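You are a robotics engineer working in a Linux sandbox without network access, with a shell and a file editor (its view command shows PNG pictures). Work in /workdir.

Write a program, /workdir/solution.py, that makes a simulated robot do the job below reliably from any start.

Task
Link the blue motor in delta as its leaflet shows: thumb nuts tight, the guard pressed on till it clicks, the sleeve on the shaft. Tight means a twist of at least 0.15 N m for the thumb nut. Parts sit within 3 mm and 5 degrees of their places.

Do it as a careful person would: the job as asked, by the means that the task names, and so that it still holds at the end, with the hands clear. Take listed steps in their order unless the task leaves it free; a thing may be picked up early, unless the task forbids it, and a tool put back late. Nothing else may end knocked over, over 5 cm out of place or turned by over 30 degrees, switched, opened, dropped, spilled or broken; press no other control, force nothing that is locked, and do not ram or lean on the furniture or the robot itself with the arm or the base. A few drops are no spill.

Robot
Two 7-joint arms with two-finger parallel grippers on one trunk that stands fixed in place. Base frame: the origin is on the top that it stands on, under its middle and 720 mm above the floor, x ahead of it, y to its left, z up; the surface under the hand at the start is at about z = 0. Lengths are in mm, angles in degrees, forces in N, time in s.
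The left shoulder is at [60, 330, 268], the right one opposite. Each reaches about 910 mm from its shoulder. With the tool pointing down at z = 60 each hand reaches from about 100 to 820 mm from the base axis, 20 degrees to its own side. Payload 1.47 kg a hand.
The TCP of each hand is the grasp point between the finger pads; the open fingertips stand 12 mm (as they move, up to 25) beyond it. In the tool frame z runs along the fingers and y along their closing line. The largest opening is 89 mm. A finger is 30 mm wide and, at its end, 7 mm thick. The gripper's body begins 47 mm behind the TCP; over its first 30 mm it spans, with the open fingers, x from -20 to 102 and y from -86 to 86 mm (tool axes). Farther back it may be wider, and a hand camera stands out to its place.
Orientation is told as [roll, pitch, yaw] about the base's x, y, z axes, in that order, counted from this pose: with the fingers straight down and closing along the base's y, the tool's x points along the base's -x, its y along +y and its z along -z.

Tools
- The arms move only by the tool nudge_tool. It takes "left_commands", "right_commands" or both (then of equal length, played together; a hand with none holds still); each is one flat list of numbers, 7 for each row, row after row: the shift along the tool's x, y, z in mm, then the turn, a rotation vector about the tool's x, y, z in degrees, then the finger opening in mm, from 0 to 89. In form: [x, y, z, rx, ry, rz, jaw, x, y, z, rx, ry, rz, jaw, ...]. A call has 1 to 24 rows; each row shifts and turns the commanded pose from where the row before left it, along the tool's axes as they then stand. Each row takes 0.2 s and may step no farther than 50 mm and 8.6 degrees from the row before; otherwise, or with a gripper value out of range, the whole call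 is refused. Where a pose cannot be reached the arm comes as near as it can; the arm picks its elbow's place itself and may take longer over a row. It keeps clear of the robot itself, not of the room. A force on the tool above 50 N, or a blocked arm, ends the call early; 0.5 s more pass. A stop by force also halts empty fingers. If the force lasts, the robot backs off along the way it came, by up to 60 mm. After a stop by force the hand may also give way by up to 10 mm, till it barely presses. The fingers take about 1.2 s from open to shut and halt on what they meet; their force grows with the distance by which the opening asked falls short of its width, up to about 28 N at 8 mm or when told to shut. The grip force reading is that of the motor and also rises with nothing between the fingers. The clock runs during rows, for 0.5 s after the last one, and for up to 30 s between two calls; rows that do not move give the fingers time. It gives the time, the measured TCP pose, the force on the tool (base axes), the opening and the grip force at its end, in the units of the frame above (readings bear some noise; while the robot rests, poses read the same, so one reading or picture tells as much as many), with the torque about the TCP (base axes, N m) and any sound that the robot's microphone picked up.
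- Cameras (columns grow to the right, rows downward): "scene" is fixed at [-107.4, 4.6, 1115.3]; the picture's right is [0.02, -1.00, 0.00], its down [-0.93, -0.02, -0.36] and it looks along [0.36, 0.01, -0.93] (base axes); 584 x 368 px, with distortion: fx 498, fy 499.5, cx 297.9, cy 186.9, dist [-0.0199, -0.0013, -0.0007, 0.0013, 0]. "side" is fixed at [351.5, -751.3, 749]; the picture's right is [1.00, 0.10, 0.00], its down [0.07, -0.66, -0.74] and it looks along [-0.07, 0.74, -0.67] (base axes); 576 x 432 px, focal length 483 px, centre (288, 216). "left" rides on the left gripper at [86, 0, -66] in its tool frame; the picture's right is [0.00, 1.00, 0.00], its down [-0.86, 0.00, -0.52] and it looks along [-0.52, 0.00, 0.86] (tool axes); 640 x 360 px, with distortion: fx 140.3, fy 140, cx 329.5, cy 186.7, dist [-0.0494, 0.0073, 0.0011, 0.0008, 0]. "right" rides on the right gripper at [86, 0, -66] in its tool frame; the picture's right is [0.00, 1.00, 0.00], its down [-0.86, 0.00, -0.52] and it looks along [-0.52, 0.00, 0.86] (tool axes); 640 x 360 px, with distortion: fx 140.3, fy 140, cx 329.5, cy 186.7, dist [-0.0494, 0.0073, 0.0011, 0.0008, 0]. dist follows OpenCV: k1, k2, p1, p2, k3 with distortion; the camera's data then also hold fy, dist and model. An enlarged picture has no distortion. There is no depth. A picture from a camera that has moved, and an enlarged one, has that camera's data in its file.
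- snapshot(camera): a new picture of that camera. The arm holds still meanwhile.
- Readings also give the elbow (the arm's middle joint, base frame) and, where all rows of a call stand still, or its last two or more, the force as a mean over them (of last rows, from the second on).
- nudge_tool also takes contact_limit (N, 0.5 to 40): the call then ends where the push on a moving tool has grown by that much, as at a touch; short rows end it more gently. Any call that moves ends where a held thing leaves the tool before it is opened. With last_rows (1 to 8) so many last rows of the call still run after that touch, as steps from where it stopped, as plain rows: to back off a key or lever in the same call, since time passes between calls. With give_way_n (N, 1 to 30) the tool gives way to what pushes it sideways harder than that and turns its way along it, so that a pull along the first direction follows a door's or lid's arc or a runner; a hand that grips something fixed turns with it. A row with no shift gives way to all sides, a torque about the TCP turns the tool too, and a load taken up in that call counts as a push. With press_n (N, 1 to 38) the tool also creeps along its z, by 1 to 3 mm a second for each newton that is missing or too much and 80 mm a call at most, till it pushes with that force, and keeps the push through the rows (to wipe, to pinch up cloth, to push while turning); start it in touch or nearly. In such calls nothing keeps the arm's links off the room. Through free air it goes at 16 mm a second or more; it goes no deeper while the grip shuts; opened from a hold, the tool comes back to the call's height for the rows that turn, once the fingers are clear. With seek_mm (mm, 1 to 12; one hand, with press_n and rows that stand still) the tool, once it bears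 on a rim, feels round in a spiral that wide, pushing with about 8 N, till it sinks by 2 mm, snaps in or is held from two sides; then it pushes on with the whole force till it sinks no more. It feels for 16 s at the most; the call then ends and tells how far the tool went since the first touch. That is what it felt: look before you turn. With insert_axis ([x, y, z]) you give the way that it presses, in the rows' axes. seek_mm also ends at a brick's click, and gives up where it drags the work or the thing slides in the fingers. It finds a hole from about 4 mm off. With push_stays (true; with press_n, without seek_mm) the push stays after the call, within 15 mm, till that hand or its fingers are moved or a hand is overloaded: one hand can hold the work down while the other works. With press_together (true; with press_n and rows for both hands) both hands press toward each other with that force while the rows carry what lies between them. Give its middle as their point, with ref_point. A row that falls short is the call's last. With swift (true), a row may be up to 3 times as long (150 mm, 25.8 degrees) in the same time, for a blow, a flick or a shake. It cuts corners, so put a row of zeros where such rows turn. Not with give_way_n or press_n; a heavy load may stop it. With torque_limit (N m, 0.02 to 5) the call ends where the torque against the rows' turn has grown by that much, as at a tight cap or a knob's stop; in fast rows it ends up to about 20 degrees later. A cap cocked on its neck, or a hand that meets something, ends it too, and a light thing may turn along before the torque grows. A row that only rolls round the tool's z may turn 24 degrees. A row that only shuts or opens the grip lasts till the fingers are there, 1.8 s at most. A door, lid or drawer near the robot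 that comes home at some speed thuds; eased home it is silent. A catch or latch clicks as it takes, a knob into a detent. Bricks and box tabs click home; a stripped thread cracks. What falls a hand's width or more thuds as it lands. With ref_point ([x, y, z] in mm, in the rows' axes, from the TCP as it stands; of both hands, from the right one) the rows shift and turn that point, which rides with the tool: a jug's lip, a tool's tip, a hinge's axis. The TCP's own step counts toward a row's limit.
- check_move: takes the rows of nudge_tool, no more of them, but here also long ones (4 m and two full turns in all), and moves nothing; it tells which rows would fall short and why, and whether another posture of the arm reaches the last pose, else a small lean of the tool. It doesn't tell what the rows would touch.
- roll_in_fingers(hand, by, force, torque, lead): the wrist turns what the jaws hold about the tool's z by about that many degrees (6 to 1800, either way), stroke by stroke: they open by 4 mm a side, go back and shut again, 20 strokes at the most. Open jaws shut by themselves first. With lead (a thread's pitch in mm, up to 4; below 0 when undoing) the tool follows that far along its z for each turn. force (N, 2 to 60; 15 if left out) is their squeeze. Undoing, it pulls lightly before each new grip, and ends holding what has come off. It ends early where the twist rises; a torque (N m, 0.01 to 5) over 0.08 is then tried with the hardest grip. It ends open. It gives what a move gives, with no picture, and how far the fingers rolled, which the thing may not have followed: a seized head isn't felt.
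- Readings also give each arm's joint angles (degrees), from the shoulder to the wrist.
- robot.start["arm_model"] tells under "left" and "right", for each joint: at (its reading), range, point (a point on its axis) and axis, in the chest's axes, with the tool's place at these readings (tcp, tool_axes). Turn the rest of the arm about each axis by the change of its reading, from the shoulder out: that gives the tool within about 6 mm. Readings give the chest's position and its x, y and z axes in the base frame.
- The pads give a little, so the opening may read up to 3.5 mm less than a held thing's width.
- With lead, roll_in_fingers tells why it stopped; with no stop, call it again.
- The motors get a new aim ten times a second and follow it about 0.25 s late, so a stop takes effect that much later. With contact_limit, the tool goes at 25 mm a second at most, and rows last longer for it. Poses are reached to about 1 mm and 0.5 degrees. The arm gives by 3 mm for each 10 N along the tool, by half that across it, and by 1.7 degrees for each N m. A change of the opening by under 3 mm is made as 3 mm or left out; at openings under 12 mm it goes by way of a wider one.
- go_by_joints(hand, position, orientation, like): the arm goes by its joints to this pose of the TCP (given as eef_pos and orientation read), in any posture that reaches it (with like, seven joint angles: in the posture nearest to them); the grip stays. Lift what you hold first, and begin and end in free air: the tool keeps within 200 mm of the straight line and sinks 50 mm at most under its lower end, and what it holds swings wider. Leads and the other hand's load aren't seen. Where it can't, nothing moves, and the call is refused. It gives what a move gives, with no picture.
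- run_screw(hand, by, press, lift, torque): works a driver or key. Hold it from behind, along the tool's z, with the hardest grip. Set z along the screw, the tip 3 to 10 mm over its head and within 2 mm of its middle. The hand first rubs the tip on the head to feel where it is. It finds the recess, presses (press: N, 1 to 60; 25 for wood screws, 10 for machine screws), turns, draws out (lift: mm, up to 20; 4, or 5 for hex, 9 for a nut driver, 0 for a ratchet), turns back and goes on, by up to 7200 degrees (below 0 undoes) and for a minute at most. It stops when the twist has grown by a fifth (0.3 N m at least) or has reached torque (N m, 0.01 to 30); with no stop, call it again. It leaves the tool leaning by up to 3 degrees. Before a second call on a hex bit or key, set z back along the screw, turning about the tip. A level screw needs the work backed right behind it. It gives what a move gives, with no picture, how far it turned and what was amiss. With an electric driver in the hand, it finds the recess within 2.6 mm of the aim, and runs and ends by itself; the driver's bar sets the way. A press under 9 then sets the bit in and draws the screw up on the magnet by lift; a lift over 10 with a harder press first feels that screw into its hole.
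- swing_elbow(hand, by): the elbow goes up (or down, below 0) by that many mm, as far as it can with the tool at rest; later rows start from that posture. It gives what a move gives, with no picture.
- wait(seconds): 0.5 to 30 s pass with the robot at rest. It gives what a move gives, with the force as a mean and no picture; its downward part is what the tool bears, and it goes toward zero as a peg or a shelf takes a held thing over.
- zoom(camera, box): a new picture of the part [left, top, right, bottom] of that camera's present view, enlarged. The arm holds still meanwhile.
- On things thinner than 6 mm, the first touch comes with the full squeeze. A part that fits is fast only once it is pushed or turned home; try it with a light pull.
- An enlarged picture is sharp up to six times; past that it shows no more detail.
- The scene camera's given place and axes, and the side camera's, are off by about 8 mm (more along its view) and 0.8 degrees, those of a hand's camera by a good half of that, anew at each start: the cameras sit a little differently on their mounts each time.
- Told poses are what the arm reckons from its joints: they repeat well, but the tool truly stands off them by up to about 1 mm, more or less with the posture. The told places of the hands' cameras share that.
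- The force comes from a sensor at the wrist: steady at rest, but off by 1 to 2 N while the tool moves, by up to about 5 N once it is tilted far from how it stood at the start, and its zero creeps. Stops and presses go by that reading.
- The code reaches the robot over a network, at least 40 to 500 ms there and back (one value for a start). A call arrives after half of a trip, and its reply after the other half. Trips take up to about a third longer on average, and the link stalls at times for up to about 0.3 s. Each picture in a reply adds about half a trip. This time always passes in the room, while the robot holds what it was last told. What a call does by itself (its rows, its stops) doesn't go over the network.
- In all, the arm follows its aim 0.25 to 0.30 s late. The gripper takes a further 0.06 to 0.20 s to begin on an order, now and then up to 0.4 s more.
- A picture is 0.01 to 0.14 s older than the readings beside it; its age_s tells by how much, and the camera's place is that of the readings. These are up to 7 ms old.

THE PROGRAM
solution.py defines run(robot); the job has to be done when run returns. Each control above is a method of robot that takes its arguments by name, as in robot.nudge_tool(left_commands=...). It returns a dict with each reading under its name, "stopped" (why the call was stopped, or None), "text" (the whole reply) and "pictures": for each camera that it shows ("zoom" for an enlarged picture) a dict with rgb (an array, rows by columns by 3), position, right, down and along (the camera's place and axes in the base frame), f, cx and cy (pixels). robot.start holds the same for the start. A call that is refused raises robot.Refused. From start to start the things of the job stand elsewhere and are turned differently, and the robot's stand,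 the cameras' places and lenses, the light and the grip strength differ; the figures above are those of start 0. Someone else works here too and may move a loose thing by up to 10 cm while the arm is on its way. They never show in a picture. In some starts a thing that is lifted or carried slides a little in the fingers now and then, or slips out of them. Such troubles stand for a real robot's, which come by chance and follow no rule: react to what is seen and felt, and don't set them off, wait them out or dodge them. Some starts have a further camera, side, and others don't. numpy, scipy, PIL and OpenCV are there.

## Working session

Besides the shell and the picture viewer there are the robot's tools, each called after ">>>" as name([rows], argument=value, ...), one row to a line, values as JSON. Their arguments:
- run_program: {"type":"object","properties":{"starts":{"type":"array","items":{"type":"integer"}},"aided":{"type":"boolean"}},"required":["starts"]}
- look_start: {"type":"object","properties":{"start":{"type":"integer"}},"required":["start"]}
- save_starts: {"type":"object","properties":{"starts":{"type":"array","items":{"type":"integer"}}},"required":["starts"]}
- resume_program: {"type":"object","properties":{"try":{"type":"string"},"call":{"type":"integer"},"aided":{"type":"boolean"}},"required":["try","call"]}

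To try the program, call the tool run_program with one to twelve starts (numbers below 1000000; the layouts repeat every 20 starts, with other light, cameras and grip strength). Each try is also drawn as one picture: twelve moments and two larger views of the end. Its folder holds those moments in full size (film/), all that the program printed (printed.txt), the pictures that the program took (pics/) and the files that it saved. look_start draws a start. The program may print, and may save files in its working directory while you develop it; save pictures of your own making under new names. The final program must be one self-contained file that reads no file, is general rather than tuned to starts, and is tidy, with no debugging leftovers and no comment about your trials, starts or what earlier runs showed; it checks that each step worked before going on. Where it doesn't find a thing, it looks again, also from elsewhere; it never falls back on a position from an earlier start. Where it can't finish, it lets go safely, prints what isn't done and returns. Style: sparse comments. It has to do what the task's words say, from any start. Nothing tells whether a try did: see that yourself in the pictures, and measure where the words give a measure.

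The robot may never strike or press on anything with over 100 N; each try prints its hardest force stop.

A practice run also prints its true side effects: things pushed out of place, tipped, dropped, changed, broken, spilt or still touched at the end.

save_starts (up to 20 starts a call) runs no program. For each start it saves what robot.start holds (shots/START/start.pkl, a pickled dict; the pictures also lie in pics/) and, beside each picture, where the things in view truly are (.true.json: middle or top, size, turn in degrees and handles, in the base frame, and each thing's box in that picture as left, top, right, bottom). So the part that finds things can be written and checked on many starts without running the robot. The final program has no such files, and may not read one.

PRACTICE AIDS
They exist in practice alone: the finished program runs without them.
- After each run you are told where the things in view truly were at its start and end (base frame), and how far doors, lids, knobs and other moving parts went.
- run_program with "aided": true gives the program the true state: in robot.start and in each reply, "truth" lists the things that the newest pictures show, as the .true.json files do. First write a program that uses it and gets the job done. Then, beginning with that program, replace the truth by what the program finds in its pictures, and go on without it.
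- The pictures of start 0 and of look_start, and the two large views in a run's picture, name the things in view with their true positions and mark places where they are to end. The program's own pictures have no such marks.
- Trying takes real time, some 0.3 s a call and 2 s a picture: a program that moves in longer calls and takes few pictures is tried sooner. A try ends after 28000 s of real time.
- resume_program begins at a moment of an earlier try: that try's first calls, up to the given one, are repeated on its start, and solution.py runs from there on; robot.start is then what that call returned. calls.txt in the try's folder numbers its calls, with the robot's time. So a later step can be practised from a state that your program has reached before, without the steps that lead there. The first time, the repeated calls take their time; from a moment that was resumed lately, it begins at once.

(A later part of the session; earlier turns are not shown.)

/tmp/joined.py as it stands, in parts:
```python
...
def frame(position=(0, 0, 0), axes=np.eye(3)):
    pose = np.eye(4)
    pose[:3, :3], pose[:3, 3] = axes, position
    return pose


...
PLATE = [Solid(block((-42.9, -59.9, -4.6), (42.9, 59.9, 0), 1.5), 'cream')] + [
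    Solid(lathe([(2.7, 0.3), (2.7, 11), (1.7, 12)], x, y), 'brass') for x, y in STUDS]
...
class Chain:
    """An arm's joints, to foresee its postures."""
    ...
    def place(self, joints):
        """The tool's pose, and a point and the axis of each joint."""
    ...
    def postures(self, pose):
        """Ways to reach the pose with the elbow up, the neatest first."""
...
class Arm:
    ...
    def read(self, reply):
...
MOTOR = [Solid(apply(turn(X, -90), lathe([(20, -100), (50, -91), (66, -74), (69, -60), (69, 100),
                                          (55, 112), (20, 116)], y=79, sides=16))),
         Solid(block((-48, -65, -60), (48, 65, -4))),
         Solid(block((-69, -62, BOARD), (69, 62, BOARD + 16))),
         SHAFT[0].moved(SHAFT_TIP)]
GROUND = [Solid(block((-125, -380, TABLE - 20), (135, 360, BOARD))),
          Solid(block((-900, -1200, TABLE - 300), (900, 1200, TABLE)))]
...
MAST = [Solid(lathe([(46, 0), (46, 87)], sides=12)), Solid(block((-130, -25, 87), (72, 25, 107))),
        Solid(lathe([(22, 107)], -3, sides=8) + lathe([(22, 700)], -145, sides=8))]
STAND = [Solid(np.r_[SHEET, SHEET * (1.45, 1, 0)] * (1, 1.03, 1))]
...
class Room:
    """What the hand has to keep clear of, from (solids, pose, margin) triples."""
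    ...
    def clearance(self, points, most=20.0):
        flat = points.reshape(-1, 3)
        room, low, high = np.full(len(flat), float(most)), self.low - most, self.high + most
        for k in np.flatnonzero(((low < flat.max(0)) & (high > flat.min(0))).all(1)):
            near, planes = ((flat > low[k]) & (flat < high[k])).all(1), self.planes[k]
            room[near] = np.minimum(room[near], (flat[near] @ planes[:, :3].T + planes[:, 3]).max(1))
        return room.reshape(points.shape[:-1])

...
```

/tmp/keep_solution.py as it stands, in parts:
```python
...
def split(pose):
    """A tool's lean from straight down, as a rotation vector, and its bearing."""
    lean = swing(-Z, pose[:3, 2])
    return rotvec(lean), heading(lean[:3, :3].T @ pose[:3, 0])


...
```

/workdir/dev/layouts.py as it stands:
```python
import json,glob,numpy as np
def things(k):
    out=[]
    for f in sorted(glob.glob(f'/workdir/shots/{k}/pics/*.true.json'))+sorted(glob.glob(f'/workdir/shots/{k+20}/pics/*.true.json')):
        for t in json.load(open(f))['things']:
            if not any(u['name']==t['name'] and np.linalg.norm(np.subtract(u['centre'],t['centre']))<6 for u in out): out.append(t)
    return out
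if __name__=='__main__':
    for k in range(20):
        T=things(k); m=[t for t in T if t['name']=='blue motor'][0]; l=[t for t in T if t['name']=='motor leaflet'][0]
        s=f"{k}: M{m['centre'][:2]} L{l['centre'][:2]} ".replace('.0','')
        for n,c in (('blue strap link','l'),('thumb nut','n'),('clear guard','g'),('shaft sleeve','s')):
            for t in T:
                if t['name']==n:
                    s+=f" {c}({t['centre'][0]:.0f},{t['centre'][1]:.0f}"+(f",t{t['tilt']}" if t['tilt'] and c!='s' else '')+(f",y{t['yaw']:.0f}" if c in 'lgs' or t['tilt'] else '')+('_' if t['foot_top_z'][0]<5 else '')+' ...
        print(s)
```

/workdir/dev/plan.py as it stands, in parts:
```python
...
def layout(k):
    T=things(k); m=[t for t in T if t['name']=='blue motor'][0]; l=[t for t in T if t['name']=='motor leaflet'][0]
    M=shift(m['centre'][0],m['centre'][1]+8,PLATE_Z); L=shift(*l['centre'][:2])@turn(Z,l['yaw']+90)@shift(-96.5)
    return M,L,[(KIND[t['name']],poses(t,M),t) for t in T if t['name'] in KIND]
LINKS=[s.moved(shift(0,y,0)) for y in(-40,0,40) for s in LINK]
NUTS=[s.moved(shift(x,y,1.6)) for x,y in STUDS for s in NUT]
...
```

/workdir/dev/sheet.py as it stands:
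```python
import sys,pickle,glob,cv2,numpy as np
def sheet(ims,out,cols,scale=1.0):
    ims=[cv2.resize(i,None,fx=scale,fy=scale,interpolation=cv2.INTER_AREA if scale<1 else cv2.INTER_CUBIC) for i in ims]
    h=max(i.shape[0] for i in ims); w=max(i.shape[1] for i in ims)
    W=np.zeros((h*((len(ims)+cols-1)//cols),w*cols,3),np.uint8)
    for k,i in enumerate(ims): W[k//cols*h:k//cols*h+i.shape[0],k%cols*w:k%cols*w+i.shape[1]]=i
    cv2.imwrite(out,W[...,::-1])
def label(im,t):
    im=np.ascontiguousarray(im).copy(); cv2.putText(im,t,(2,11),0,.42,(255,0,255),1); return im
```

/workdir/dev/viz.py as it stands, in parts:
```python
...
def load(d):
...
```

```bash
cd /workdir && cat src/g_job.py
```

```text
# ---------------------------------------------------------------- the job

STEPS = [(f'link {number + 1}', 'link', shift(0, y, 0)) for number, y in enumerate((-40, 0, 40))] \
    + [(f'thumb nut {number + 1}', 'nut', shift(x, y, 1.6)) for number, (x, y) in enumerate(STUDS)] \
    + [('guard', 'guard', shift(z=-5.8)), ('shaft sleeve', 'sleeve', SHAFT_TIP @ shift(z=-28.3))]
# How far from its seat a part is lined up, and how far from it it goes by a push alone.
OFFER = {'link': 19, 'nut': 17, 'guard': 42, 'sleeve': 38}
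PUSHED = {'link': 0, 'nut': 6.2, 'guard': 0, 'sleeve': 0}
# How far short of that a link or nut may stop and count as being on its studs.
SLACK = 2.6
STROKE = 144
TIGHT = 0.25


class Job(Bench):
    def __init__(self, robot):
        super().__init__(robot)
        self.steps = list(STEPS)

    def work(self):
        self.get_ready()
        self.search(collections.Counter(kind for _, kind, _ in STEPS), LOOKOUTS[2:6])
        while self.steps:
            name, kind, seat = self.steps[0]
            if not any(self.attempt(kind, seat) for _ in range(20)):
                raise Unfinished(f'the {name} could not be fitted')
            self.assembly += [solid.moved(seat) for solid in MODELS[kind]]
            self.steps.pop(0)
            self.wanted, self.least_merit = {kind for _, kind, _ in self.steps}, SURE

    def attempt(self, kind, seat):
        """One go at fetching such a part and fitting it, or at laying it out better."""
        if not self.search({kind: 1}, LOOKOUTS):
            if self.least_merit == LIKELY:
                raise Unfinished(f'no further {kind} can be found and taken up')
            self.least_merit = LIKELY
            self.parts = [part for part in self.parts if part.kind != kind]
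            self.look_over_plate(self.arms)
            return False
        parts = sorted((part for part in self.parts if part.kind == kind and part.failures < 4),
                       key=lambda part: (part.failures, part.tilt > 5))
        parts = [part for part in parts if part.centre[2] > 150] or parts
        if kind == 'guard' and parts[0].centre[2] < 150:
            self.look_at_plate(self.nearest_arms(parts[0].centre))
        arm = self.fetch(parts, seat)
        if arm is None:
            return False
        return self.install(arm, seat) or kind == 'nut' and self.tighten_left_nut(seat)

    def install(self, arm, seat):
        for tries in range(3):
            tool = self.line_up(arm, seat)
            if tool is None:
                break
            if self.insert(arm, tool, seat, tries):
                return self.finish_part(arm, seat)
        if arm.opening < 9:
            self.look_for_dropped(arm)
        else:
            self.put_down(arm, seat)
        return False

    def fetch(self, parts, seat):
        """Takes up the handiest of the parts; returns the arm that holds it, or None."""
        seen_by = seen_from = None
        for rounds in range(4):
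            grasp = self.approach(parts, seat)
            if grasp is None:
                self.look_again(parts[0])
                return None
            if seen_by is grasp.arm and (gap(seen_from, grasp.hover) < 15 or rounds == 3):
                return grasp.arm if self.pick(grasp) else None
            if not self.recheck(grasp.arm, grasp.part):
                return None
            seen_by, seen_from, parts = grasp.arm, grasp.hover, [grasp.part]
        return None

    def approach(self, parts, seat):
        """Brings a hand over the best grasp that its arm can reach and leave again."""
        refused = []
        for _, grasp in itertools.islice(grasps(self.arms, parts, self.motor @ seat, self.room), 900):
            if any(other.arm is grasp.arm and other.part is grasp.part
                   and norm(rotvec(inv(other.tool) @ grasp.tool)) < 11 for other in refused):
                continue
            grasp.arm.jaw = grasp.hold.opening
            out = shift(z=max(0, 225 - grasp.hover[2, 3])) @ grasp.hover
            if self.go(grasp.arm, grasp.hover, [grasp.tool, grasp.hover, out]):
                return grasp
            refused.append(grasp)
            if len(refused) > 40:
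                break
        return None

    def pick(self, grasp):
        arm, part = grasp.arm, grasp.part
        near = frame(14 * unit((grasp.hover - grasp.tool)[:3, 3])) @ grasp.tool
        if arm.touch(near, step=10) and (arm.touch(grasp.tool) or gap(arm.pose, grasp.tool) < 2):
            arm.ease()
            taken = Grasp(arm, part, grasp.hold, arm.pose)
            arm.grip(0)
            if arm.holds(grasp.hold.width) and (part.centre[2] < 150
                                                or arm.pulls_free(shift(z=14) @ arm.aim)):
                self.parts.remove(part)
                arm.grasp = taken
                arm.leave(shift(z=5) @ arm.aim, grasp.hover)
                if self.sight_held(arm):
                    return True
                self.look_for_dropped(arm)
                return False
            arm.grip(grasp.hold.opening)
        arm.leave(grasp.hover)
        part.failures += 1
        part.missed.append(grasp.tool)
        return False

    def look_for_dropped(self, arm):
        arm.grasp, arm.jaw = None, 60
        place = arm.pose[:3, 3] * (1, 1, 0) + 20 * Z
        arm.leave(shift(z=max(20, 230 - arm.aim[2, 3])) @ arm.aim)
        self.notice(arm.zoom(place, 400), place, 220)
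        if norm((place - self.motor[:3, 3])[:2]) < 200:
            self.look_over_plate([arm] + self.arms)

    def put_down(self, arm, seat):
        """Lays the held part on a free spot, turned so that it is easier to fit from there."""
        grasp, room = arm.grasp, self.room()
        ways = releases(grasp)[:2] or [(0, frame(-grasp.part.pose[:3, 3] * (1, 1, 0)) @ grasp.tool)]
        options = []
        for spot, (cost, low), yaw in itertools.product(self.free_spots(arm), ways,
                                                        range(0, 360, 45)):
            over = middle(grasp.kind, low @ grasp.held) * (1, 1, 0)
            tool = frame(spot) @ turn(Z, yaw) @ frame(-over) @ low
            way = [shift(z=1) @ tool, frame(60 * unit(Z - tool[:3, 2])) @ tool]
            cost += room.strain(arm, tool) + room.passage(way, grasp.hold.opening)
            if cost < np.inf:
                options.append((cost, tool, way[1], Part(grasp.kind, resting(
                    grasp.kind, tool @ grasp.held, spot[2]))))
        options = sorted(options, key=lambda option: option[0])[:12]
        options.sort(key=lambda option: option[0] + next(
            grasps(self.arms, [option[3]], self.motor @ seat, self.room), [20])[0])
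        for _, tool, hover, part in options:
            if self.go(arm, hover, [tool]):
                arm.touch(shift(z=10) @ tool, step=10)
                arm.touch(shift(z=-0.5) @ tool, 4, 2)
                arm.ease()
                arm.grip(grasp.hold.opening)
                arm.grasp = None
                arm.leave(hover)
                self.parts.append(part)
                return
            if arm.opening < 9:
                return self.look_for_dropped(arm)
        raise Unfinished(f'there is no place to put the {grasp.kind} down')

    def free_spots(self, arm):
        """A few roomy places within easy reach, on the board or the bench beside it."""
        points = apply(self.motor, lattice(range(-90, 261, 25), range(-345, 331, 25), [BOARD + 15]))
        spare = Room(self.fixtures() + self.loose()).clearance(points, 120)
        reach = norm((points - arm.shoulder)[:, :2], axis=1)
        worth = np.minimum(spare, 100 + spare / 6) - np.maximum(0, np.abs(reach - 420) - 100) / 2 \
            - norm(points - arm.pose[:3, 3], axis=1) / 25
        found = []
        for point in points[np.argsort(-worth)]:
            floors = self.floors(point)
            if len(floors) == 1 and all(norm((point - other)[:2]) > 120 for other in found):
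                found.append(np.array([*point[:2], floors[0]]))
                if len(found) == 3:
                    break
        return found

    def line_up(self, arm, seat):
        """Holds the part before its seat, by sight; returns the tool pose that seats it."""
        kind, tool = arm.grasp.kind, None
        for _ in range(4):
            before, place = tool, self.motor @ seat
            ways = seatings(arm.grasp, place @ shift(z=PUSHED[kind]), self.room())
            if before is not None:
                ways.sort(key=lambda way: norm(rotvec(inv(before) @ way[1])) // 8)
            for _, tool in ways[:4]:
                offer = frame((OFFER[kind] - PUSHED[kind]) * place[:3, 2]) @ tool
                if self.go(arm, offer, [tool]):
                    break
                if arm.opening < 9:
                    return None
            else:
                return None
            if before is not None and gap(before, tool) < 2:
                return tool
            if not self.sight_held(arm):
                return None
            if kind == 'sleeve':
                self.sight_shaft(arm)
            elif kind != 'guard':
                self.sight_motor(arm)
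        return None

    def sight_shaft(self, arm):
        tip = self.motor @ SHAFT_TIP
        view = arm.zoom(tip[:3, 3], 90)
        pose, share = track(SHAFT, tip, view, 4, (3, 0, 0, 0, 0, 0),
                            scene=[(SLEEVE, arm.pose @ arm.grasp.held)])
        if share > 0.5 and gap(pose, tip) < 5:
            self.motor = frame((pose - tip)[:3, 3]) @ self.motor

    def insert(self, arm, tool, seat, tries):
        """Pushes the lined-up part home, feeling for the way in if it catches."""
        kind, out, offer = arm.grasp.kind, (self.motor @ seat)[:3, 2], arm.aim

        def short():
            return (arm.pose - tool)[:3, 3] @ out

        arm.touch(frame(-2 * out) @ tool, 5, 2.5)
        if kind == 'guard':
            home = short() < 9 and self.snap_on(arm, -out, tries)
        elif kind == 'sleeve':
            home = self.slide_on(arm, -out, short)
        else:
            self.feel_in(arm, -out, lambda: short() > SLACK)
            aside = norm((arm.pose - tool)[:3, 3] - short() * out)
            home = -3.5 < short() < SLACK and aside < 5
        if home and arm.opening > 9:
            return True
        if not arm.pulls_free(frame(max(0, (offer - arm.pose)[:3, 3] @ out) * out) @ arm.pose):
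            return True
        arm.leave(offer)
        return False

    def feel_in(self, arm, way, caught):
        """Presses on lightly, then feels round for the way in if the part is still caught."""
        for seconds, seek in ((2, {}), (1, {'seek_mm': 4})):
            if caught() and arm.opening > 9:
                arm.press(way, 8, seconds, **seek)

    def snap_on(self, arm, way, tries):
        for seek in ({}, {'seek_mm': 3})[bool(tries):]:
            arm.press(way, 38, 3, **seek)
            if any(sound in arm.heard for sound in ('snap', 'click')):
                return True
        return False

    def slide_on(self, arm, way, short):
        """Gets the sleeve over the shaft's end, and rocks it along where it wedges."""
        self.feel_in(arm, way, lambda: short() > 22)
        for _ in range(3):
            if 4 < short() < 26 and arm.opening > 9:
                arm.press(way, 8, 4, ROCK, apply(arm.grasp.held, 12 * Z))
        return -4 < short() < 6

    def finish_part(self, arm, seat):
        """Lets go of the seated part, tightens it if it is a nut, and checks how it sits."""
        grasp, place = arm.grasp, self.motor @ seat
        centred = norm(grasp.held[:2, 3]) < 2 and angle(grasp.held[:3, 2], -Z) < 3
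        turned = self.stroke(arm, 0) if grasp.kind == 'nut' and centred else 0
        arm.ease()
        arm.grip(round(grasp.hold.width + 6.5))
        arm.grasp, done = None, True
        if grasp.kind == 'sleeve':
            return self.push_home(arm, seat)
        if grasp.kind == 'nut':
            axis = (place[:3, 3] + (arm.pose @ grasp.held)[:3, 3]) / 2
            done = self.tighten(arm, np.array([*axis[:2], place[2, 3] + 40]), turned)
        arm.leave(shift(z=25) @ arm.aim)
        arm.jaw = 45
        arm.move(shift(z=25) @ arm.aim)
        if grasp.kind == 'link':
            done = self.link_lies_at(place, arm)
        if not done:
            self.look_over_plate([arm] + self.arms)
        return done

    def link_lies_at(self, place, arm):
        view, scene = arm.zoom(middle('link', place), 90), [(self.assembly, self.motor)]
        pose, seated = track(LINK, place, view, 5, (2, 2, 0.5, 0, 0, 1), scene=scene)
        _, loose = track(LINK, place, view, 12, scene=scene)
        return gap(pose, place) < 5.5 and seated > max(0.5, loose - 0.15)

    def lay_on(self, arm, point, way, back):
        """Sets the shut fingertips against what lies near the point; returns their tool pose there."""
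        arm.jaw = 0
        for lean in (15, 5, 25):
            tool = pusher(point, way, lean)
            if self.travel(arm, frame(-back * way) @ tool, [tool]):
                arm.touch(frame(25 * way) @ tool, 3.5)
                if arm.stopped:
                    return tool
                break
        raise Unfinished('the motor could not be held')

    def push_home(self, arm, seat):
        """Pushes on the sleeve's end while the other hand backs the motor and keeps its place."""
        helper, way = self.arms[0], self.motor[:3, 1]
        arm.leave(shift(z=50) @ arm.aim)
        rear = self.lay_on(helper, apply(self.motor, MOTOR_REAR), -way, 25)
        end = self.lay_on(arm, apply(self.motor @ seat, (0, 0, 32.7)), way, 36)
        for _ in range(3):
            arm.press(way, 38, 4)
            helper.read(arm.reply)
            yielded = (helper.pose - rear)[:3, 3] @ way
            short = (end - arm.pose)[:3, 3] @ way + yielded
            if short < 2:
                break
        arm.leave(frame(-20 * way) @ arm.pose)
        helper.read(arm.reply)
        helper.move(frame(way * min(0, (rear - helper.pose)[:3, 3] @ way)) @ helper.aim, step=1)
        helper.leave(frame(20 * way) @ helper.pose)
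        place = self.motor @ seat
        arm.jaw = 60
        arm.move(shift(z=45) @ arm.aim, frame(30 * way + 45 * Z) @ arm.aim)
        pose, share = track(SLEEVE, place, arm.zoom(middle('sleeve', place), 90), 8)
        if share < 0.5:
            self.look_for_dropped(arm)
        elif short > 3:
            raise Unfinished('the sleeve does not go home')
        return share > 0.5

    def stroke(self, arm, turned):
        """Turns the gripped nut as far as the wrist goes or till it bites; returns how far."""
        before, degrees = arm.wound, max(24, arm.wound + STROKE)
        sink = degrees / 360 + (0.8 if turned < 400 else 0)
        arm.roll(degrees, 24 if turned < 1650 else 12, sink, torque_limit=0.15)
        return before - arm.wound

    def tighten(self, arm, station, turned):
        """Screws the nut under that point down, regripping, till the twist is high enough."""
        def upright(rise=0):
            return pointing_down(station + rise * Z, bearing(arm.aim))

        if angle(arm.aim[:3, 2], -Z) > 5 or gap(arm.aim, upright()) > 6:
            arm.leave(frame(35 * unit(Z - arm.aim[:3, 2])) @ arm.aim)
            if not (self.go(arm, upright(30)) and arm.touch(upright())):
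                return False
        for _ in range(16):
            arm.move(upright())
            arm.roll(arm.wound - STROKE)
            arm.move(upright())
            idle = arm.twist
            arm.grip(0)
            if not arm.holds(20.5):
                break
            turned += self.stroke(arm, turned)
            station[:2] += 0.7 * (arm.pose[:2, 3] - station[:2])
            peak = abs(arm.twist - idle)
            for _ in range(8 if arm.stopped or peak > 0.08 else 0):
                if peak > TIGHT or arm.wound < -STROKE - 18:
                    break
                arm.roll(6)
                peak = max(peak, abs(arm.twist - idle))
            arm.grip(27)
            if peak > np.interp(turned, (2000, 3000), (TIGHT, 0.175)):
                return True
        arm.grip(27)
        return False

    def tighten_left_nut(self, seat):
        """Tightens a nut that has stayed on the stud; false if there is none."""
        arm = self.look_at_plate(self.nearest_arms(self.motor[:3, 3]))
        place, scene = self.motor @ seat, [(self.assembly, self.motor)]
        view = arm.zoom(middle('nut', place), 90)
        pose, _ = track(NUT, place @ shift(z=5), view, 4, (1, 1, 4, 0, 0, 0), scene=scene)
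        if merit('nut', pose, view, scene) < LIKELY:
            return False
        self.parts = [part for part in self.parts if gap(part.pose, pose) > 14]
        arm.jaw = 29
        done = self.tighten(arm, np.array([*pose[:2, 3], place[2, 3] + 40]), 0)
        arm.leave(shift(z=40) @ arm.aim)
        if not done:
            self.parts.append(Part('nut', pose))
        return done

    def stand_clear(self):
        for arm in self.arms:
            if arm.grasp and arm.opening > 9:
                self.put_down(arm, np.eye(4))
        for arm in sorted(self.arms, key=lambda arm: arm.parked):
            if not arm.parked:
                self.park(arm)


def run(robot):
    job = Job(robot)
    for task in (job.work, job.stand_clear):
        try:
            task()
        except (Unfinished, robot.Refused) as reason:
            print(f'Stopped: {reason}')
    if job.steps:
        print('Not done: ' + ', '.join(name for name, _, _ in job.steps))
    else:
        print('Done: the motor is linked in delta, with guard and sleeve on.')
```

```bash
cd /workdir && cp -r src src_bak_028 && cat dev/plan.py dev/cover.py dev/lean.py dev/mouth.py dev/ed.py dev/build.sh src/harness.py dev/lg.sh; ls dev runs | head -120
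```

```text
exec(open('/workdir/dev/viz.py').read())
import time
from layouts import things
class PArm(Arm):
    def __init__(s,name): s.parked=False; s.name=name; s.side=1 if name=='left' else -1; s.shoulder=np.array([60,330*s.side,268.]); s.pose=pointing_down((300,200*s.side,280),0)
arms=[PArm('left'),PArm('right')]
def poses(t,M):
    """candidate poses from truth (sign of tilt guessed from the board)"""
    kind=KIND[t['name']]; c=np.array(t['centre']); tilt=t['tilt']; out=[]
    if kind=='link':
        R0=turn(Z,t['yaw']+90)
        Rs=[R0] if tilt==0 else [turn(Z,t['yaw']+90)@turn(X,s) for s in(90,-90)] if tilt==90 else [R0@turn(a,s*tilt) for s in (1,-1) for a in (X,Y)]
    elif kind=='guard': Rs=[turn(Z,t['yaw']+90)]
    elif kind=='sleeve': Rs=[turn(Z,t['yaw'])@turn(Y,-90)]
    else: Rs=[turn(X,tilt)] if tilt!=90 else [turn(Z,t['yaw'])@turn(Y,s) for s in (90,-90)]
    for R in Rs:
        P=frame(c)@R@frame(-middle(kind,np.eye(4))); low=apply(P,corners(kind))[:,2].min()
        floor=0 if t['foot_top_z'][0]<5 else 9.4
        P=shift(z=floor-low+(.4 if kind=='sleeve' else 0))@P
        out.append(P)
    if kind=='link' and 0<tilt<90:
        out=[max(out,key=lambda P:Room([(GROUND[:1],M,0)]).clearance(apply(P,lattice(np.linspace(-28,28,15),(-7,0,7),[0]))).min())]
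    return out
def layout(k):
    T=things(k); m=[t for t in T if t['name']=='blue motor'][0]; l=[t for t in T if t['name']=='motor leaflet'][0]
    M=shift(m['centre'][0],m['centre'][1]+8,PLATE_Z); L=shift(*l['centre'][:2])@turn(Z,l['yaw']+90)@shift(-96.5)
    return M,L,[(KIND[t['name']],poses(t,M),t) for t in T if t['name'] in KIND]
LINKS=[s.moved(shift(0,y,0)) for y in(-40,0,40) for s in LINK]
NUTS=[s.moved(shift(x,y,1.6)) for x,y in STUDS for s in NUT]

def bench(k,kind,part_list,M,L):
    b=Bench.__new__(Bench); b.motor=M; b.leaflet=(STAND,L,2); b.arms=arms
    b.assembly=list(PLATE)+{'link':LINKS[:4]+LINKS[8:],'nut':LINKS+NUTS[:8]+NUTS[12:],'guard':LINKS+NUTS,'sleeve':LINKS+NUTS+[s.moved(shift(z=-5.8)) for s in GUARD]}[kind]
    order=['link','nut','guard','sleeve']
    b.parts=[q for q in part_list if order.index(q.kind)>=order.index(kind)]
    return b
SEAT={'link':shift(),'nut':shift(20,0,1.6),'guard':shift(z=-5.8),'sleeve':SHAFT_TIP@shift(z=-28.3)}
def describe(cost,g,b,seat):
    room=b.room(g.part); S=seatings(g,seat,room,5); R=releases(g)
    return ' '.join(map(str,(g.arm.name[0],'hold',HOLDS[g.kind].index(g.hold),'cost %.1f'%cost,'z',g.tool[:3,2],'skew %d'%(90-abs(90-angle(g.found[:3,:3]@g.hold.axis,Y))),'room %.0f'%room.clearance(apply(g.tool,hand_points(g.hold.opening))).min(),'str %d'%norm(apply(g.tool,WRIST)-g.arm.shoulder),'seat',[round(float(c),1) for c,_ in S[:1]],'rel',[round(float(c),1) for c,_ in R[:2]])))
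if __name__=='__main__':
  for k in ([int(a) for a in sys.argv[1:]] or range(20)):
    M,L,items=layout(k); parts=[Part(kind,P[0]) for kind,P,t in items]
    for (kind,Ps,t),part in zip(items,parts):
        b=bench(k,kind,parts,M,L); seat=M@SEAT[kind]
        for P in Ps:
            part.put(P); t0=time.time(); G=list(itertools.islice(grasps(arms,[part],seat,b.room),1)); dt=time.time()-t0
            if not G: print(k,kind,t['centre'],t['tilt'],'NONE',round(dt,1)); continue
            if G[0][0]>3: print(k,kind,np.array(t['centre'],int)[:2],t['tilt'],describe(*G[0],b,seat),'%.1fs'%dt,flush=True)
        part.put(Ps[0])
exec(open('/workdir/dev/plan.py').read().split("if __name__")[0])
rng=np.random.default_rng(int(sys.argv[1])); pool=[]
for k in range(20):
    M,L,items=layout(k)
    for kind,Ps,t in items:
        loc=apply(inv(M),middle(kind,Ps[0]))
        if kind in('link','nut') and (t['tilt'] or t['foot_top_z'][0]<5 or abs(loc[1])<170 or t['centre'][0]<230): pool.append((kind,inv(M)@Ps[0],t['tilt']))
LAY=[layout(k) for k in range(20)]; print(len(pool)); n=0
while n<int(sys.argv[2]):
    kind,loc,tilt=pool[rng.integers(len(pool))]; k=rng.integers(20); M,L,items=LAY[k]
    P=M@loc
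    if tilt in(0,90,180):
        c=middle(kind,P); P=frame(c+(*rng.uniform(-12,12,2),0))@turn(Z,rng.uniform(0,360))@frame(-c)@P
    part=Part(kind,P); pts=apply(P,corners(kind))
    hard=Room([(BASES,np.eye(4),0),(MAST,np.eye(4),0),(MOTOR,M,3),(STAND,L,0),(GROUND,M,-1.5)])
    if hard.clearance(pts).min()<0: continue
    if pts[:,2].min()>5 and GROUND[0].distance(np.array([*apply(inv(M),part.centre)[:2],TABLE]))>0: continue
    others=[Part(kk,Ps[0]) for kk,Ps,t in items if kk!=kind]; others=[o for o in others if norm(o.centre-part.centre)>(110 if o.kind=='guard' else 55)]
    b=bench(k,kind,others+[part],M,L); seat=M@SEAT[kind]; t0=time.time(); n+=1
    G=list(itertools.islice(grasps(arms,[part],seat,b.room),1)); dt=time.time()-t0
    if not G or G[0][0]>9: print(n,k,kind,'M',M[:2,3],'at',part.centre.round(),'loc',apply(inv(M),part.centre)[:2].round(),'tilt',tilt,'x%.0f z%.0f'%(heading(P[:3,0]),heading(P[:3,2])),describe(*G[0],b,seat) if G else 'NONE','%.1fs'%dt,flush=True)
print('done')
exec(open('/workdir/dev/viz.py').read())
import pickle
st=pickle.load(open('/workdir/shots/0/start.pkl','rb'))
ch={n:Chain(st['arm_model'][n],frame(st['chest position'],np.transpose(st['chest axes']))) for n in('left','right')}
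if __name__=='__main__':
  c=ch['right']
  for q in ([36,26,6,156,85,-55,3],[31,20,14,150,99,-63,-20],[32,20,13,151,96,-63,-14],[33,21,10,151,93,-60,-9],[37,23,7,156,88,-55,-1],[0,0,0,0,0,0,0]):
    t,p,a=c.place(np.array(q,float)); print(q,t[:3,3].round()); print(np.c_[p.round(),a.round(2)])
from show2 import *
import re
for d in sorted(glob.glob('/workdir/runs/02[458]_start*')):
    run=d.split('/')[-1].replace('_start','s')
    S=pickle.load(open(d+'/shots.pkl','rb')); cache[run]=S; out=[]
    for x in S:
        F=[f for f in x['fits'] if f[0]=='sleeve' and f[2]>0.6]
        if not F: continue
        s=shot(f"{run}:{x['n']}"); v=s['view']; pose=max(F,key=lambda f:f[2])[1]
        other=pose@shift(z=32.7)@turn(X,180)
        near=pose if apply(inv(pose),v.pose[:3,3])[2]<16 else other
        a=angle(apply(inv(near),v.pose[:3,3]),-Z)
        inner,rim=(np.median(v.sample(v.project(apply(near,[lathe([(r,0)])])))[...,:2].sum(-1)) for r in (4,8.7))
        out.append(f"{x['n']}:{x['tag'][:7]} a{a:.0f} {'open' if near is pose else 'cap'} {inner/rim:.2f}")
    print(run,' | '.join(out)); del cache[run]
def edit(p, pairs):
    p='/workdir/src/'+p
    s=open(p).read()
    for a,b in pairs:
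        assert s.count(a)==1,(p,a,s.count(a))
        s=s.replace(a,b)
    open(p,'w').write(s)
def between(p,a,b,new):
    p='/workdir/src/'+p
    s=open(p).read(); assert s.count(a)==1,(a,s.count(a))
    i=s.index(a); j=s.index(b,i+1) if b else len(s)
    open(p,'w').write(s[:i]+new+s[j:])
#!/bin/bash
# build.sh [test file]: joins the parts; with a test file the harness is added
cd /workdir
cat src/[a-g]_*.py > /tmp/joined.py
if [ -n "$1" ]; then cat /tmp/joined.py src/harness.py src/$1 > solution.py; else cp /tmp/joined.py solution.py; fi
cp /tmp/joined.py dev/sol.py
python3 -m py_compile solution.py


# ======================= development harness =======================
import pickle, time, traceback, zlib
LOGF = open('log.txt', 'w')
np.set_printoptions(precision=2, suppress=True, linewidth=200)
T0 = time.time()
def say(*a): print(*a, file=LOGF, flush=True)
SHOTS = []; POSTURES = []
class Spy:
    def __init__(s, r): s._r = r; s.start = r.start; s.Refused = r.Refused; s.n = 0; s.truth = r.start.get('truth'); s.t = r.start.get('time_s'); s.last = r.start
    def __getattr__(s, name):
        f = getattr(s._r, name)
        def call(**k):
            try: out = f(**k)
            except s._r.Refused as e:
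                say('REFUSED', name, str(e)[:200]); raise
            s.n += 1; s.truth = out.get('truth', s.truth); s.t = out.get('time_s', s.t)
            if name == 'check_move':
                if any('fall short' in q and out[q] for q in out): say(f'  #{s.n} check', out['text'][:260].replace('\n', ' | '))
            elif name in ('zoom', 'snapshot'): s.pic = out
            else:
                s.last = out
                h = 'left' if 'left_commands' in k or k.get('hand') == 'left' else 'right'
                opts = {a: (' '.join(f'{v:.0f}' for v in b) if a == 'like' else b) for a, b in k.items() if not a.endswith('commands') and a not in ('insert_axis', 'position', 'orientation', 'hand')}
                extra = {q: (v[:110] if isinstance(v, str) else v) for q, v in out.items() if v is not None and not q.startswith(('left_', 'right_', 'chest', 'time_s', 'truth', 'pictures', 'text', 'stopped in', 'head pan', 'left joints', 'right joints', 'stops so far'))}
                say(f'  #{s.n} t={s.t} {h[0]} n={len(k.get(h+"_commands", []))//7}', out[h+'_eef_pos'], out[h+'_orientation'], 'F', out[h+'_force'], 'Tz', out[h+'_ft_torque'][2], 'o', out[h+'_opening'], 'q', ' '.join(f'{v:.0f}' for v in out[h+'_joint angles']), 'ez', round(out[h+'_elbow'][2]), opts or '', extra or '', ('L', out['left_eef_pos'], out['left_force']) if h == 'right' and k.get('press_n') == 38 else '')
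                POSTURES.append((s.n, s.t, h, out['left_joint angles'], out['right_joint angles']))
            return out
        return call
_zoom = Arm.zoom
TAG = []
JOB = []
def _spy_zoom(self, point, span):
    v = _zoom(self, point, span); p = dict(self.robot.pic['pictures']['zoom'])
    p['jpg'] = cv2.imencode('.jpg', np.asarray(p.pop('rgb'))[..., ::-1], [cv2.IMWRITE_JPEG_QUALITY, 97, cv2.IMWRITE_JPEG_SAMPLING_FACTOR, cv2.IMWRITE_JPEG_SAMPLING_FACTOR_444])[1]
    SHOTS.append(dict(n=self.robot.n, arm=self.name, pic=p, tool=v.tool, mount=self.mount, white=self.white, jaw=self.opening, point=np.array(point), span=span, truth=self.robot.truth, tag=TAG[-1] if TAG else '', motor=JOB[0].motor, done=len(STEPS) - len(JOB[0].steps), held=(self.grasp.kind, self.grasp.held) if self.grasp else None, fits=[]))
    v.shot = SHOTS[-1]
    return v
Arm.zoom = _spy_zoom
def dump(): pickle.dump(SHOTS, open('shots.pkl', 'wb')); pickle.dump(POSTURES, open('postures.pkl', 'wb'))
def P(p): return f'{p[:3,3].round(1)} z{p[:3,2].round(2)} x{heading(p[:3,0]):.1f}'
def spy(cls, name, before=None, after=None):
    f = getattr(cls, name)
    def g(self, *a, **k):
        TAG.append(name)
        if before: say(name, before(self, *a, **k))
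        try: r = f(self, *a, **k)
        finally: TAG.pop()
        if after: say(name, '->', after(self, r, *a, **k))
        return r
    setattr(cls, name, g)
LAST = [0]
_track = track
def track(model, pose, view, *a, **k):
    r = _track(model, pose, view, *a, **k); LAST[0] = round(float(r[1]), 2)
    if hasattr(view, 'shot'): view.shot['fits'].append((next((n for n, m in [*MODELS.items(), ('shaft', SHAFT)] if m is model), 'assembly'), *r))
    return r
def _examined(s, r, kind, view, point, guess=None):
    view.shot['fits'].append((kind, *r))
    return f'#{view.shot["n"]} {kind} {middle(kind, r[0]).round(1)} tilt {angle(r[0][:3,2], Z):.0f} x{heading(r[0][:3,0]):.0f} merit {r[1]:.2f}'
spy(Bench, 'calibrate', None, lambda s, r, arm, place: f'{r} {arm.name} {P(s.motor)} mount {(arm.mount-MOUNT)[:3,3]} white {arm.white}')
spy(Bench, 'find_leaflet', None, lambda s, r: f'{P(s.leaflet[1])} {s.leaflet[0] is STAND}')
spy(Bench, 'look_from', lambda s, l, arms=None: l, lambda s, r, *a: ' '.join(f'{p.kind}{p.centre.round().astype(int).tolist()}' for p in s.parts))
spy(Bench, 'examine', None, _examined)
spy(Bench, 'notice')
spy(Job, 'lay_on', None, lambda s, r, arm, p, way, back: f'touch at {(arm.pose-r)[:3,3]@way:.1f}')
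spy(Job, 'push_home', None, lambda s, r, arm, seat: f'{r or "WARN"} {P(s.motor)} sleeve {P(inv(s.motor @ seat) @ SHOTS[-1]["fits"][-1][1]) if SHOTS[-1]["fits"] else 0}')
spy(Bench, 'recheck', None, lambda s, r, *a: r or 'WARN gone')
spy(Bench, 'sight_motor', None, lambda s, r, arm: f'#{s.robot.n} {r or "WARN"} {P(s.motor)} {LAST[0]}')
spy(Bench, 'sight_held', lambda s, arm: P(arm.grasp.held), lambda s, r, arm: f'#{s.robot.n} {r or "WARN lost"} {P(arm.grasp.held)} {LAST[0]}')
spy(Job, 'sight_shaft', None, lambda s, r, arm: f'#{s.robot.n} {P(s.motor)} {LAST[0]}')
spy(Job, 'attempt', lambda s, kind, seat: f'======== {s.steps[0][0]} t={s.robot.t} real={time.time()-T0:.0f} cpu={time.process_time():.0f}', lambda s, r, *a: r)
spy(Job, 'pick', lambda s, g: f'{g.arm.name} {g.kind} hold {HOLDS[g.kind].index(g.hold)} {P(g.tool)}', lambda s, r, g: r or 'WARN')
spy(Job, 'put_down', lambda s, *a: '', lambda s, r, *a: P(s.parts[-1].pose))
spy(Job, 'look_for_dropped', lambda s, *a: 'WARN')
spy(Job, 'line_up', None, lambda s, r, *a: r is not None and P(r))
spy(Job, 'insert', None, lambda s, r, arm, tool, seat, tries: f'{r or "WARN"} off {(arm.pose-tool)[:3,3]} load {arm.force-arm.rest}')
spy(Job, 'finish_part', None, lambda s, r, arm, seat: r or 'WARN')
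spy(Job, 'link_lies_at', None, lambda s, r, place, arm: f'#{s.robot.n} {r} ' + ' | '.join(f'{P(inv(place) @ f[1])} {f[2]:.2f}' for f in SHOTS[-1]['fits']))
spy(Bench, 'look_again', lambda s, p: f'WARN {p.kind} {p.centre}')
spy(Job, 'approach', None, lambda s, r, *a: r is not None or 'WARN no grasp')
spy(Job, 'tighten_left_nut', None, lambda s, r, *a: f'#{s.robot.n} {r} {LAST[0]}')
spy(Arm, 'pulls_free', None, lambda s, r, *a: r or 'WARN fast')
_travel = Bench.travel
def _spy_travel(self, arm, goal, then=()):
    r = _travel(self, arm, goal, then)
    if not r: say('travel NO', arm.name, P(goal))
    return r
Bench.travel = _spy_travel
spy(Job, 'tighten', None, lambda s, r, *a: r or 'WARN')
_init = Job.__init__
def _spy_init(self, robot): JOB[:] = [self]; _init(self, robot)
Job.__init__ = _spy_init
_run = run
def run(robot):
    try: _run(Spy(robot))
    except Exception: say(traceback.format_exc()); raise
    finally:
        say(f'END real={time.time()-T0:.0f} cpu={time.process_time():.0f}'); dump()
#!/bin/bash
# lg.sh run start from to : log lines, short
sed -n "$3,$4p" /workdir/runs/$1_start$2/log.txt | grep -v "^examine.*merit \(-\|0\.[0-3]\)" | sed -E 's/\{?"(left|right) joints allow[^]]*\],? ?//; s/.stops so far.: [0-9]+//; s/hand out of reach, approached as far as the arm can/SHORT/; s/hand would fall short//; s/another posture of the arm reaches the last pose/other posture/; s/no clear posture reaches the last pose from here/none/; s/the arm would meet/meets/; s/stopped in row//; s/the force on the tool changed/force/; s/.contact_limit.: /cl/;s/, / /g' | cut -c1-${5:-200}
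dev:
ba.py
ba2.py
base.py
base2.py
build.sh
cal.pkl
cal.py
cal2.pkl
cal2.py
cams006.pkl
cover.py
cover1.txt
dims.py
ed.py
evalzoom.py
exp_push.py
held.py
held2.py
ik.py
layouts.py
leaf.py
leaf2.py
leaf3.py
leaf4.py
lean.py
lg.sh
merits.py
mont.py
mot.pkl
mot.py
mouth.py
plan.py
plan2.py
plan3.py
plan_sl.py
prof.py
rectv.py
shaft.py
sheet.py
show.py
show2.py
sol.py
stud.py
viz.py

runs:
002_start0
003_start0
005_start0
006_start0
007_start0
008_start0
009_start0
010_start0
011_start0
012_start15
012_start7
013_start11
013_start13
013_start14
013_start17
013_start18
013_start2
013_start4
013_start8
014_start9
015_start0
015_start1
015_start19
015_start5
016_start0
016_start1
016_start2
016_start3
017_start0
017_start1
017_start2
017_start3
018_start10
018_start11
018_start13
018_start14
018_start2
018_start3
018_start4
018_start5
018_start6
018_start7
018_start8
018_start9
019_start13
020_start10
020_start12
020_start13
020_start14
020_start15
020_start16
020_start17
020_start18
020_start19
020_start4
020_start6
020_start7
021_start13
021_start7
022_start7
023_start0
023_start1
023_start2
023_start3
023_start5
023_start7
023_start8
023_start9
024_start0
024_start1
024_start11
024_start2
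024_start7
```

```bash
cd /workdir/dev && cat viz.py | head -30; python3 lean.py; grep -n "leant\|hardest" ../runs/028_start106/*.txt | head; ls ../runs/028_start106
```

```text
import sys,pickle,glob; sys.path.insert(0,'/workdir/dev')
from sheet import *
import sol; from sol import *
np.set_printoptions(precision=2,suppress=True,linewidth=200)
class FakeArm:
    def __init__(s,name): s.name=name; s.mount=MOUNT; s.white=np.ones(3,np.float32); s.opening=89
def load(d):
    S=pickle.load(open(d+'/shots.pkl','rb')); arms={n:FakeArm(n) for n in('left','right')}
    for s in S:
        if 'jpg' in s['pic']:
            s['pic']['rgb']=cv2.imdecode(s['pic']['jpg'],1)[...,::-1].copy()
            a=FakeArm(s['arm']); a.mount=s['mount']; a.white=s['white']
        else: a=arms[s['arm']]
        a.opening=s['jaw']; s['view']=View(s['pic'],a,s['tool'])
    return S,arms
def draw(s,model,pose,half=None,z=2,scene=(),text='',gamma=.75):
    v=s['view']; im=(255*(s['pic']['rgb']/255.)**gamma).astype(np.uint8)
    im=cv2.resize(im,None,fx=z,fy=z,interpolation=cv2.INTER_CUBIC)
    if pose is not None:
        P,n,_,m,t=match(model,pose,v,blockers_of(v,scene),3.)
        for q,mm,tt in zip(v.project(apply(pose,P)),m,t):
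            cv2.circle(im,tuple(int(round(x*16)) for x in (q+.5)*z-.5),12,(0,255,0) if tt>.5 and abs(mm)<1.3 else (255,0,0),-1,cv2.LINE_AA,4)
    if half:
        c=v.project(apply(pose,np.concatenate([x.points for x in model]).mean(0))) if pose is not None else v.project(s['point'])
        im=cv2.getRectSubPix(im,(2*half*z,2*half*z),tuple(float(int(x*z))+.5 for x in c))
    return label(im,text)
def calib(S,arms,verbose=False):
    plates={}
    for n,a in arms.items():
        T=frame(S[0]['point']); sights=[]
[36, 26, 6, 156, 85, -55, 3] [ 412. -335.   73.]
[[  60.   -330.    268.      0.      0.      1.  ]
 [  60.   -330.    268.     -0.59    0.81    0.  ]
 [ 164.   -254.    532.      0.35    0.26    0.9 ]
 [ 199.   -223.    509.     -0.66    0.75    0.05]
 [ 238.   -167.    164.     -0.05    0.01   -1.  ]
 [ 238.   -167.    164.      0.69    0.73   -0.03]
 [ 327.   -252.    165.      0.56   -0.56   -0.61]]
[31, 20, 14, 150, 99, -63, -20] [ 411. -325.  133.]
[[  60.   -330.    268.      0.      0.      1.  ]
 [  60.   -330.    268.     -0.52    0.86    0.  ]
 [ 146.   -278.    544.      0.29    0.18    0.94]
 [ 181.   -243.    526.     -0.69    0.71    0.08]
 [ 261.   -127.    205.      0.07    0.19   -0.98]
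 [ 261.   -127.    205.      0.82    0.55    0.17]
 [ 329.   -229.    215.      0.55   -0.64   -0.54]]
[32, 20, 13, 151, 96, -63, -14] [ 417. -322.  135.]
[[  60.   -330.    268.      0.      0.      1.  ]
 [  60.   -330.    268.     -0.53    0.85    0.  ]
 [ 145.   -277.    544.      0.29    0.18    0.94]
 [ 180.   -241.    526.     -0.7     0.71    0.08]
 [ 257.   -131.    202.      0.06    0.17   -0.98]
 [ 257.   -131.    202.      0.78    0.6     0.15]
 [ 330.   -229.    214.      0.58   -0.62   -0.53]]
[33, 21, 10, 151, 93, -60, -9] [ 426. -325.  122.]
[[  60.   -330.    268.      0.      0.      1.  ]
 [  60.   -330.    268.     -0.54    0.84    0.  ]
 [ 148.   -273.    542.      0.3     0.2     0.93]
 [ 184.   -239.    523.     -0.67    0.74    0.06]
 [ 263.   -139.    196.      0.06    0.14   -0.99]
 [ 263.   -139.    196.      0.77    0.62    0.14]
 [ 339.   -235.    205.      0.58   -0.6    -0.55]]
[37, 23, 7, 156, 88, -55, -1] [ 410. -326.   86.]
[[  60.   -330.    268.      0.      0.      1.  ]
 [  60.   -330.    268.     -0.6     0.8     0.  ]
 [ 152.   -261.    538.      0.31    0.24    0.92]
 [ 186.   -227.    518.     -0.69    0.72    0.05]
 [ 236.   -157.    177.     -0.02    0.05   -1.  ]
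 [ 236.   -157.    177.      0.7     0.71    0.02]
 [ 324.   -244.    178.      0.57   -0.55   -0.61]]
[0, 0, 0, 0, 0, 0, 0] [ -41. -330. 1150.]
[[  60. -330.  268.    0.    0.    1.]
 [  60. -330.  268.   -0.    1.    0.]
 [  60. -330.  561.    0.   -0.    1.]
 [ 113. -330.  561.   -0.    1.   -0.]
 [  35. -330.  904.    0.    0.    1.]
 [  35. -330.  904.   -0.    1.   -0.]
 [ -41. -330. 1001.    0.    0.    1.]]
../runs/028_start106/log.txt:782:  #742 t=1001.3 r n=5 [413.3, -335.2, 72.6] [-1.0, 52.1, 134.0] F [0.0, -0.1, -0.2] Tz 0.02 o 29.7 q 36 26 6 156 85 -55 3 ez 509 {'contact_limit': 6} {'stopped': 'stopped in row 3 (right hand): the arm was blocked; the commanded pose is now the measured one', 'the right wrist leant on something, up to 47 N': '', 'hardest press of base, trunk or arm so far': '44 N'} 
../runs/028_start106/log.txt:783:  #743 t=1002.2 r n=1 [406.9, -329.4, 83.5] [0.0, 51.8, 135.4] F [0.2, -0.2, 0.0] Tz 0.02 o 29.7 q 37 23 7 156 88 -54 -1 ez 517  {'the right wrist leant on something, up to 7 N': '', 'hardest press of base, trunk or arm so far': '44 N'} 
../runs/028_start106/log.txt:787:  #746 t=1006.2 r n=1 [406.4, -329.2, 129.7] [-0.1, 51.8, 135.3] F [-0.1, -0.3, 0.1] Tz 0.04 o 29.7 q 36 13 8 155 97 -54 -15 ez 543  {'hardest press of base, trunk or arm so far': '44 N'} 
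../runs/028_start106/log.txt:788:  #747 t=1007.5 r n=0 [409.5, -325.9, 131.3] [14.1, 55.9, 147.3] F [0.0, -0.4, -0.2] Tz 0.04 o 29.7 q 31 20 14 150 99 -63 -20 ez 525 {'like': '30 23 16 149 99 -66 -21'} {'stopped': 'stopped (right hand): the arm was blocked (hand on something outside); the commanded pose is now the measured ', 'the right wrist leant on something, up to 53 N': '', 'hardest press of base, trunk or arm so far': '44 N', 'stopped (right hand)': 'the arm was blocked (hand on something outside); the commanded pose is now the measured one'} 
../runs/028_start106/log.txt:790:  #750 t=1008.9 r n=1 [409.7, -325.7, 131.4] [14.0, 55.9, 147.1] F [0.1, -0.2, -0.2] Tz 0.02 o 29.7 q 31 20 14 150 99 -63 -20 ez 525  {'the right wrist leant on something, up to 5 N': '', 'hardest press of base, trunk or arm so far': '44 N'} 
../runs/028_start106/log.txt:791:  #751 t=1010.1 r n=0 [418.6, -324.4, 133.8] [5.5, 57.9, 139.1] F [-0.2, 0.0, -0.2] Tz 0.03 o 29.7 q 32 20 13 151 96 -63 -14 ez 525 {'like': '36 29 8 163 77 -64 24'} {'stopped': 'stopped (right hand): the arm was blocked (hand on something outside); the commanded pose is now the measured ', 'the right wrist leant on something, up to 52 N': '', 'hardest press of base, trunk or arm so far': '51 N', 'stopped (right hand)': 'the arm was blocked (hand on something outside); the commanded pose is now the measured one'} 
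../runs/028_start106/log.txt:793:  #754 t=1011.7 r n=1 [418.7, -324.3, 133.9] [5.5, 58.0, 139.1] F [-0.1, -0.1, -0.3] Tz 0.02 o 29.7 q 32 20 13 151 96 -63 -14 ez 525  {'the right wrist leant on something, up to 7 N': '', 'hardest press of base, trunk or arm so far': '51 N'} 
../runs/028_start106/log.txt:794:  #755 t=1012.8 r n=0 [425.5, -322.1, 121.9] [-1.8, 56.1, 132.6] F [0.4, 0.1, 0.0] Tz 0.0 o 29.7 q 33 21 10 151 93 -60 -9 ez 524 {'like': '36 23 7 156 88 -55 -1'} {'stopped': 'stopped (right hand): the arm was blocked (hand on something outside); the commanded pose is now the measured ', 'the right wrist leant on something, up to 54 N': '', 'hardest press of base, trunk or arm so far': '52 N', 'stopped (right hand)': 'the arm was blocked (hand on something outside); the commanded pose is now the measured one'} 
../runs/028_start106/log.txt:808:  #770 t=1017.2 r n=1 [425.7, -321.7, 122.1] [-1.9, 56.1, 132.5] F [-0.1, -0.1, -0.3] Tz 0.03 o 29.7 q 33 21 11 151 93 -60 -9 ez 524  {'the right wrist leant on something, up to 6 N': '', 'hardest press of base, trunk or arm so far': '52 N'} 
../runs/028_start106/log.txt:809:  #771 t=1018.6 r n=0 [417.2, -340.2, 89.4] [0.2, 35.1, 135.5] F [0.2, -0.2, -0.1] Tz 0.01 o 29.7 q 22 10 10 149 106 -37 -36 ez 548 {'like': '27 10 5 149 106 -36 -37'} {'the right wrist leant on something, up to 5 N': '', 'hardest press of base, trunk or arm so far': '52 N'} 
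calls.txt
film
film.png
log.txt
pics
postures.pkl
printed.txt
shots.pkl
solution.py
```

```bash
cd /workdir/dev && cat > links.py <<'EOF'
exec(open('/workdir/dev/plan.py').read().split("if __name__")[0])
import re
st=pickle.load(open('/workdir/shots/0/start.pkl','rb'))
ch={n:Chain(st['arm_model'][n],frame(st['chest position'],np.transpose(st['chest axes']))) for n in('left','right')}
for d in sorted(glob.glob('/workdir/runs/02[458]_start*')):
    k=int(d.split('start')[1]); 
    S=pickle.load(open(d+'/shots.pkl','rb')); M=S[len(S)//2]['motor']; _,L,_=layout(k%20)
    Ps=pickle.load(open(d+'/postures.pkl','rb'))
    room=Room([(MOTOR,M,0),(list(PLATE)+LINKS+NUTS,M,0),(STAND,L,2),(GROUND,M,0),(MAST,np.eye(4),0)])
    out=[]
    for n,t,h,ql,qr in Ps:
        q=np.array(ql if h=='left' else qr); _,p,a=ch[h].place(q)
        pts=p[4]+np.outer((0,.2,.4),p[3]-p[4])
        c=room.clearance(pts,120); out.append((c[0],c[1:].min(),n,h[0],q.round()))
    out.sort(key=lambda o:o[0]); o=out[0]; o2=min(out,key=lambda o:o[1])
    print(d[-12:],'J56 %.0f #%d %s'%(o[0],o[2],o[3]),o[4].astype(int),'fore %.0f #%d'%(o2[1],o2[2]),'leant',len(re.findall('leant',open(d+'/log.txt').read())))
EOF
python3 links.py
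```

```text
s/024_start0 J56 120 #1 l [  65  -42  -30  138  -20   81 -135] fore 120 #1 leant 0
s/024_start1 J56 120 #1 l [  68  -28  -30  130  -14   76 -136] fore 120 #1 leant 0
/024_start11 J56 120 #1 l [  63  -32  -27  132  -14   77 -137] fore 120 #1 leant 0
s/024_start2 J56 120 #1 l [  38  -18   -3  125   -1   73 -144] fore 120 #1 leant 0
s/024_start7 J56 120 #1 l [  50  -59  -10  149   -9   89 -136] fore 120 #1 leant 0
s/024_start8 J56 120 #1 l [  45  -26  -12  131   -6   75 -144] fore 120 #1 leant 0
025_start100 J56 120 #1 l [  50  -36   -8  138   -4   78 -135] fore 120 #1 leant 0
025_start101 J56 111 #232 l [ 35  25   2 116  -1  38  76] fore 120 #232 leant 0
025_start102 J56 110 #417 r [ 30  21   2 124  -1  36  59] fore 120 #417 leant 0
025_start103 J56 110 #443 l [ 39  20  28 128 -16  35 -27] fore 120 #443 leant 0
025_start105 J56 111 #342 r [ 32   3   2 150   1  27  88] fore 120 #342 leant 0
025_start108 J56 120 #1 l [  54  -18  -17  124   -6   73 -140] fore 120 #1 leant 0
025_start109 J56 84 #728 r [ 57  24  -6 125 -31  24  84] fore 120 #728 leant 0
025_start110 J56 115 #276 l [ 43  12   0 136   5  37  27] fore 120 #276 leant 0
025_start111 J56 120 #1 l [  60  -29  -24  131  -12   76 -139] fore 120 #1 leant 0
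025_start115 J56 86 #900 r [  26   45  -12  143 -105  -64  -10] fore 120 #900 leant 0
025_start116 J56 111 #607 r [ 50  22   2 121  -2  37  49] fore 120 #607 leant 0
025_start118 J56 78 #663 r [ 22  44   8 142  91 -63   7] fore 114 #665 leant 0
028_start104 J56 83 #737 r [ 49  19  -4 133 -39  20  82] fore 120 #737 leant 0
028_start106 J56 35 #778 r [ 30  21  15 148 101 -64 -23] fore 78 #782 leant 17
028_start107 J56 110 #512 l [ 52  28   0 113   0  40 -26] fore 120 #512 leant 0
028_start112 J56 110 #262 l [ 45  35   2 100  -1  45  57] fore 120 #262 leant 0
028_start113 J56 110 #709 l [ 40  12   5 138  -1  31  -5] fore 120 #709 leant 0
028_start114 J56 75 #747 r [ 15  17   4 138 -40  10  56] fore 120 #747 leant 0
028_start117 J56 89 #275 r [ 77  -3  -8 173 -32 -11 163] fore 120 #275 leant 0
028_start119 J56 113 #335 r [ 35  16   1 130   0  34 -10] fore 120 #335 leant 0
028_start125 J56 111 #307 r [ 33   3   0 150   0  28  81] fore 120 #307 leant 0
028_start128 J56 120 #1 l [  62  -26  -25  129  -11   75 -138] fore 120 #1 leant 0
028_start130 J56 116 #295 l [ 39  13   4 135   3  38  22] fore 120 #295 leant 0
028_start135 J56 87 #764 r [  27   45  -12  140 -109  -64   -8] fore 120 #764 leant 0
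```

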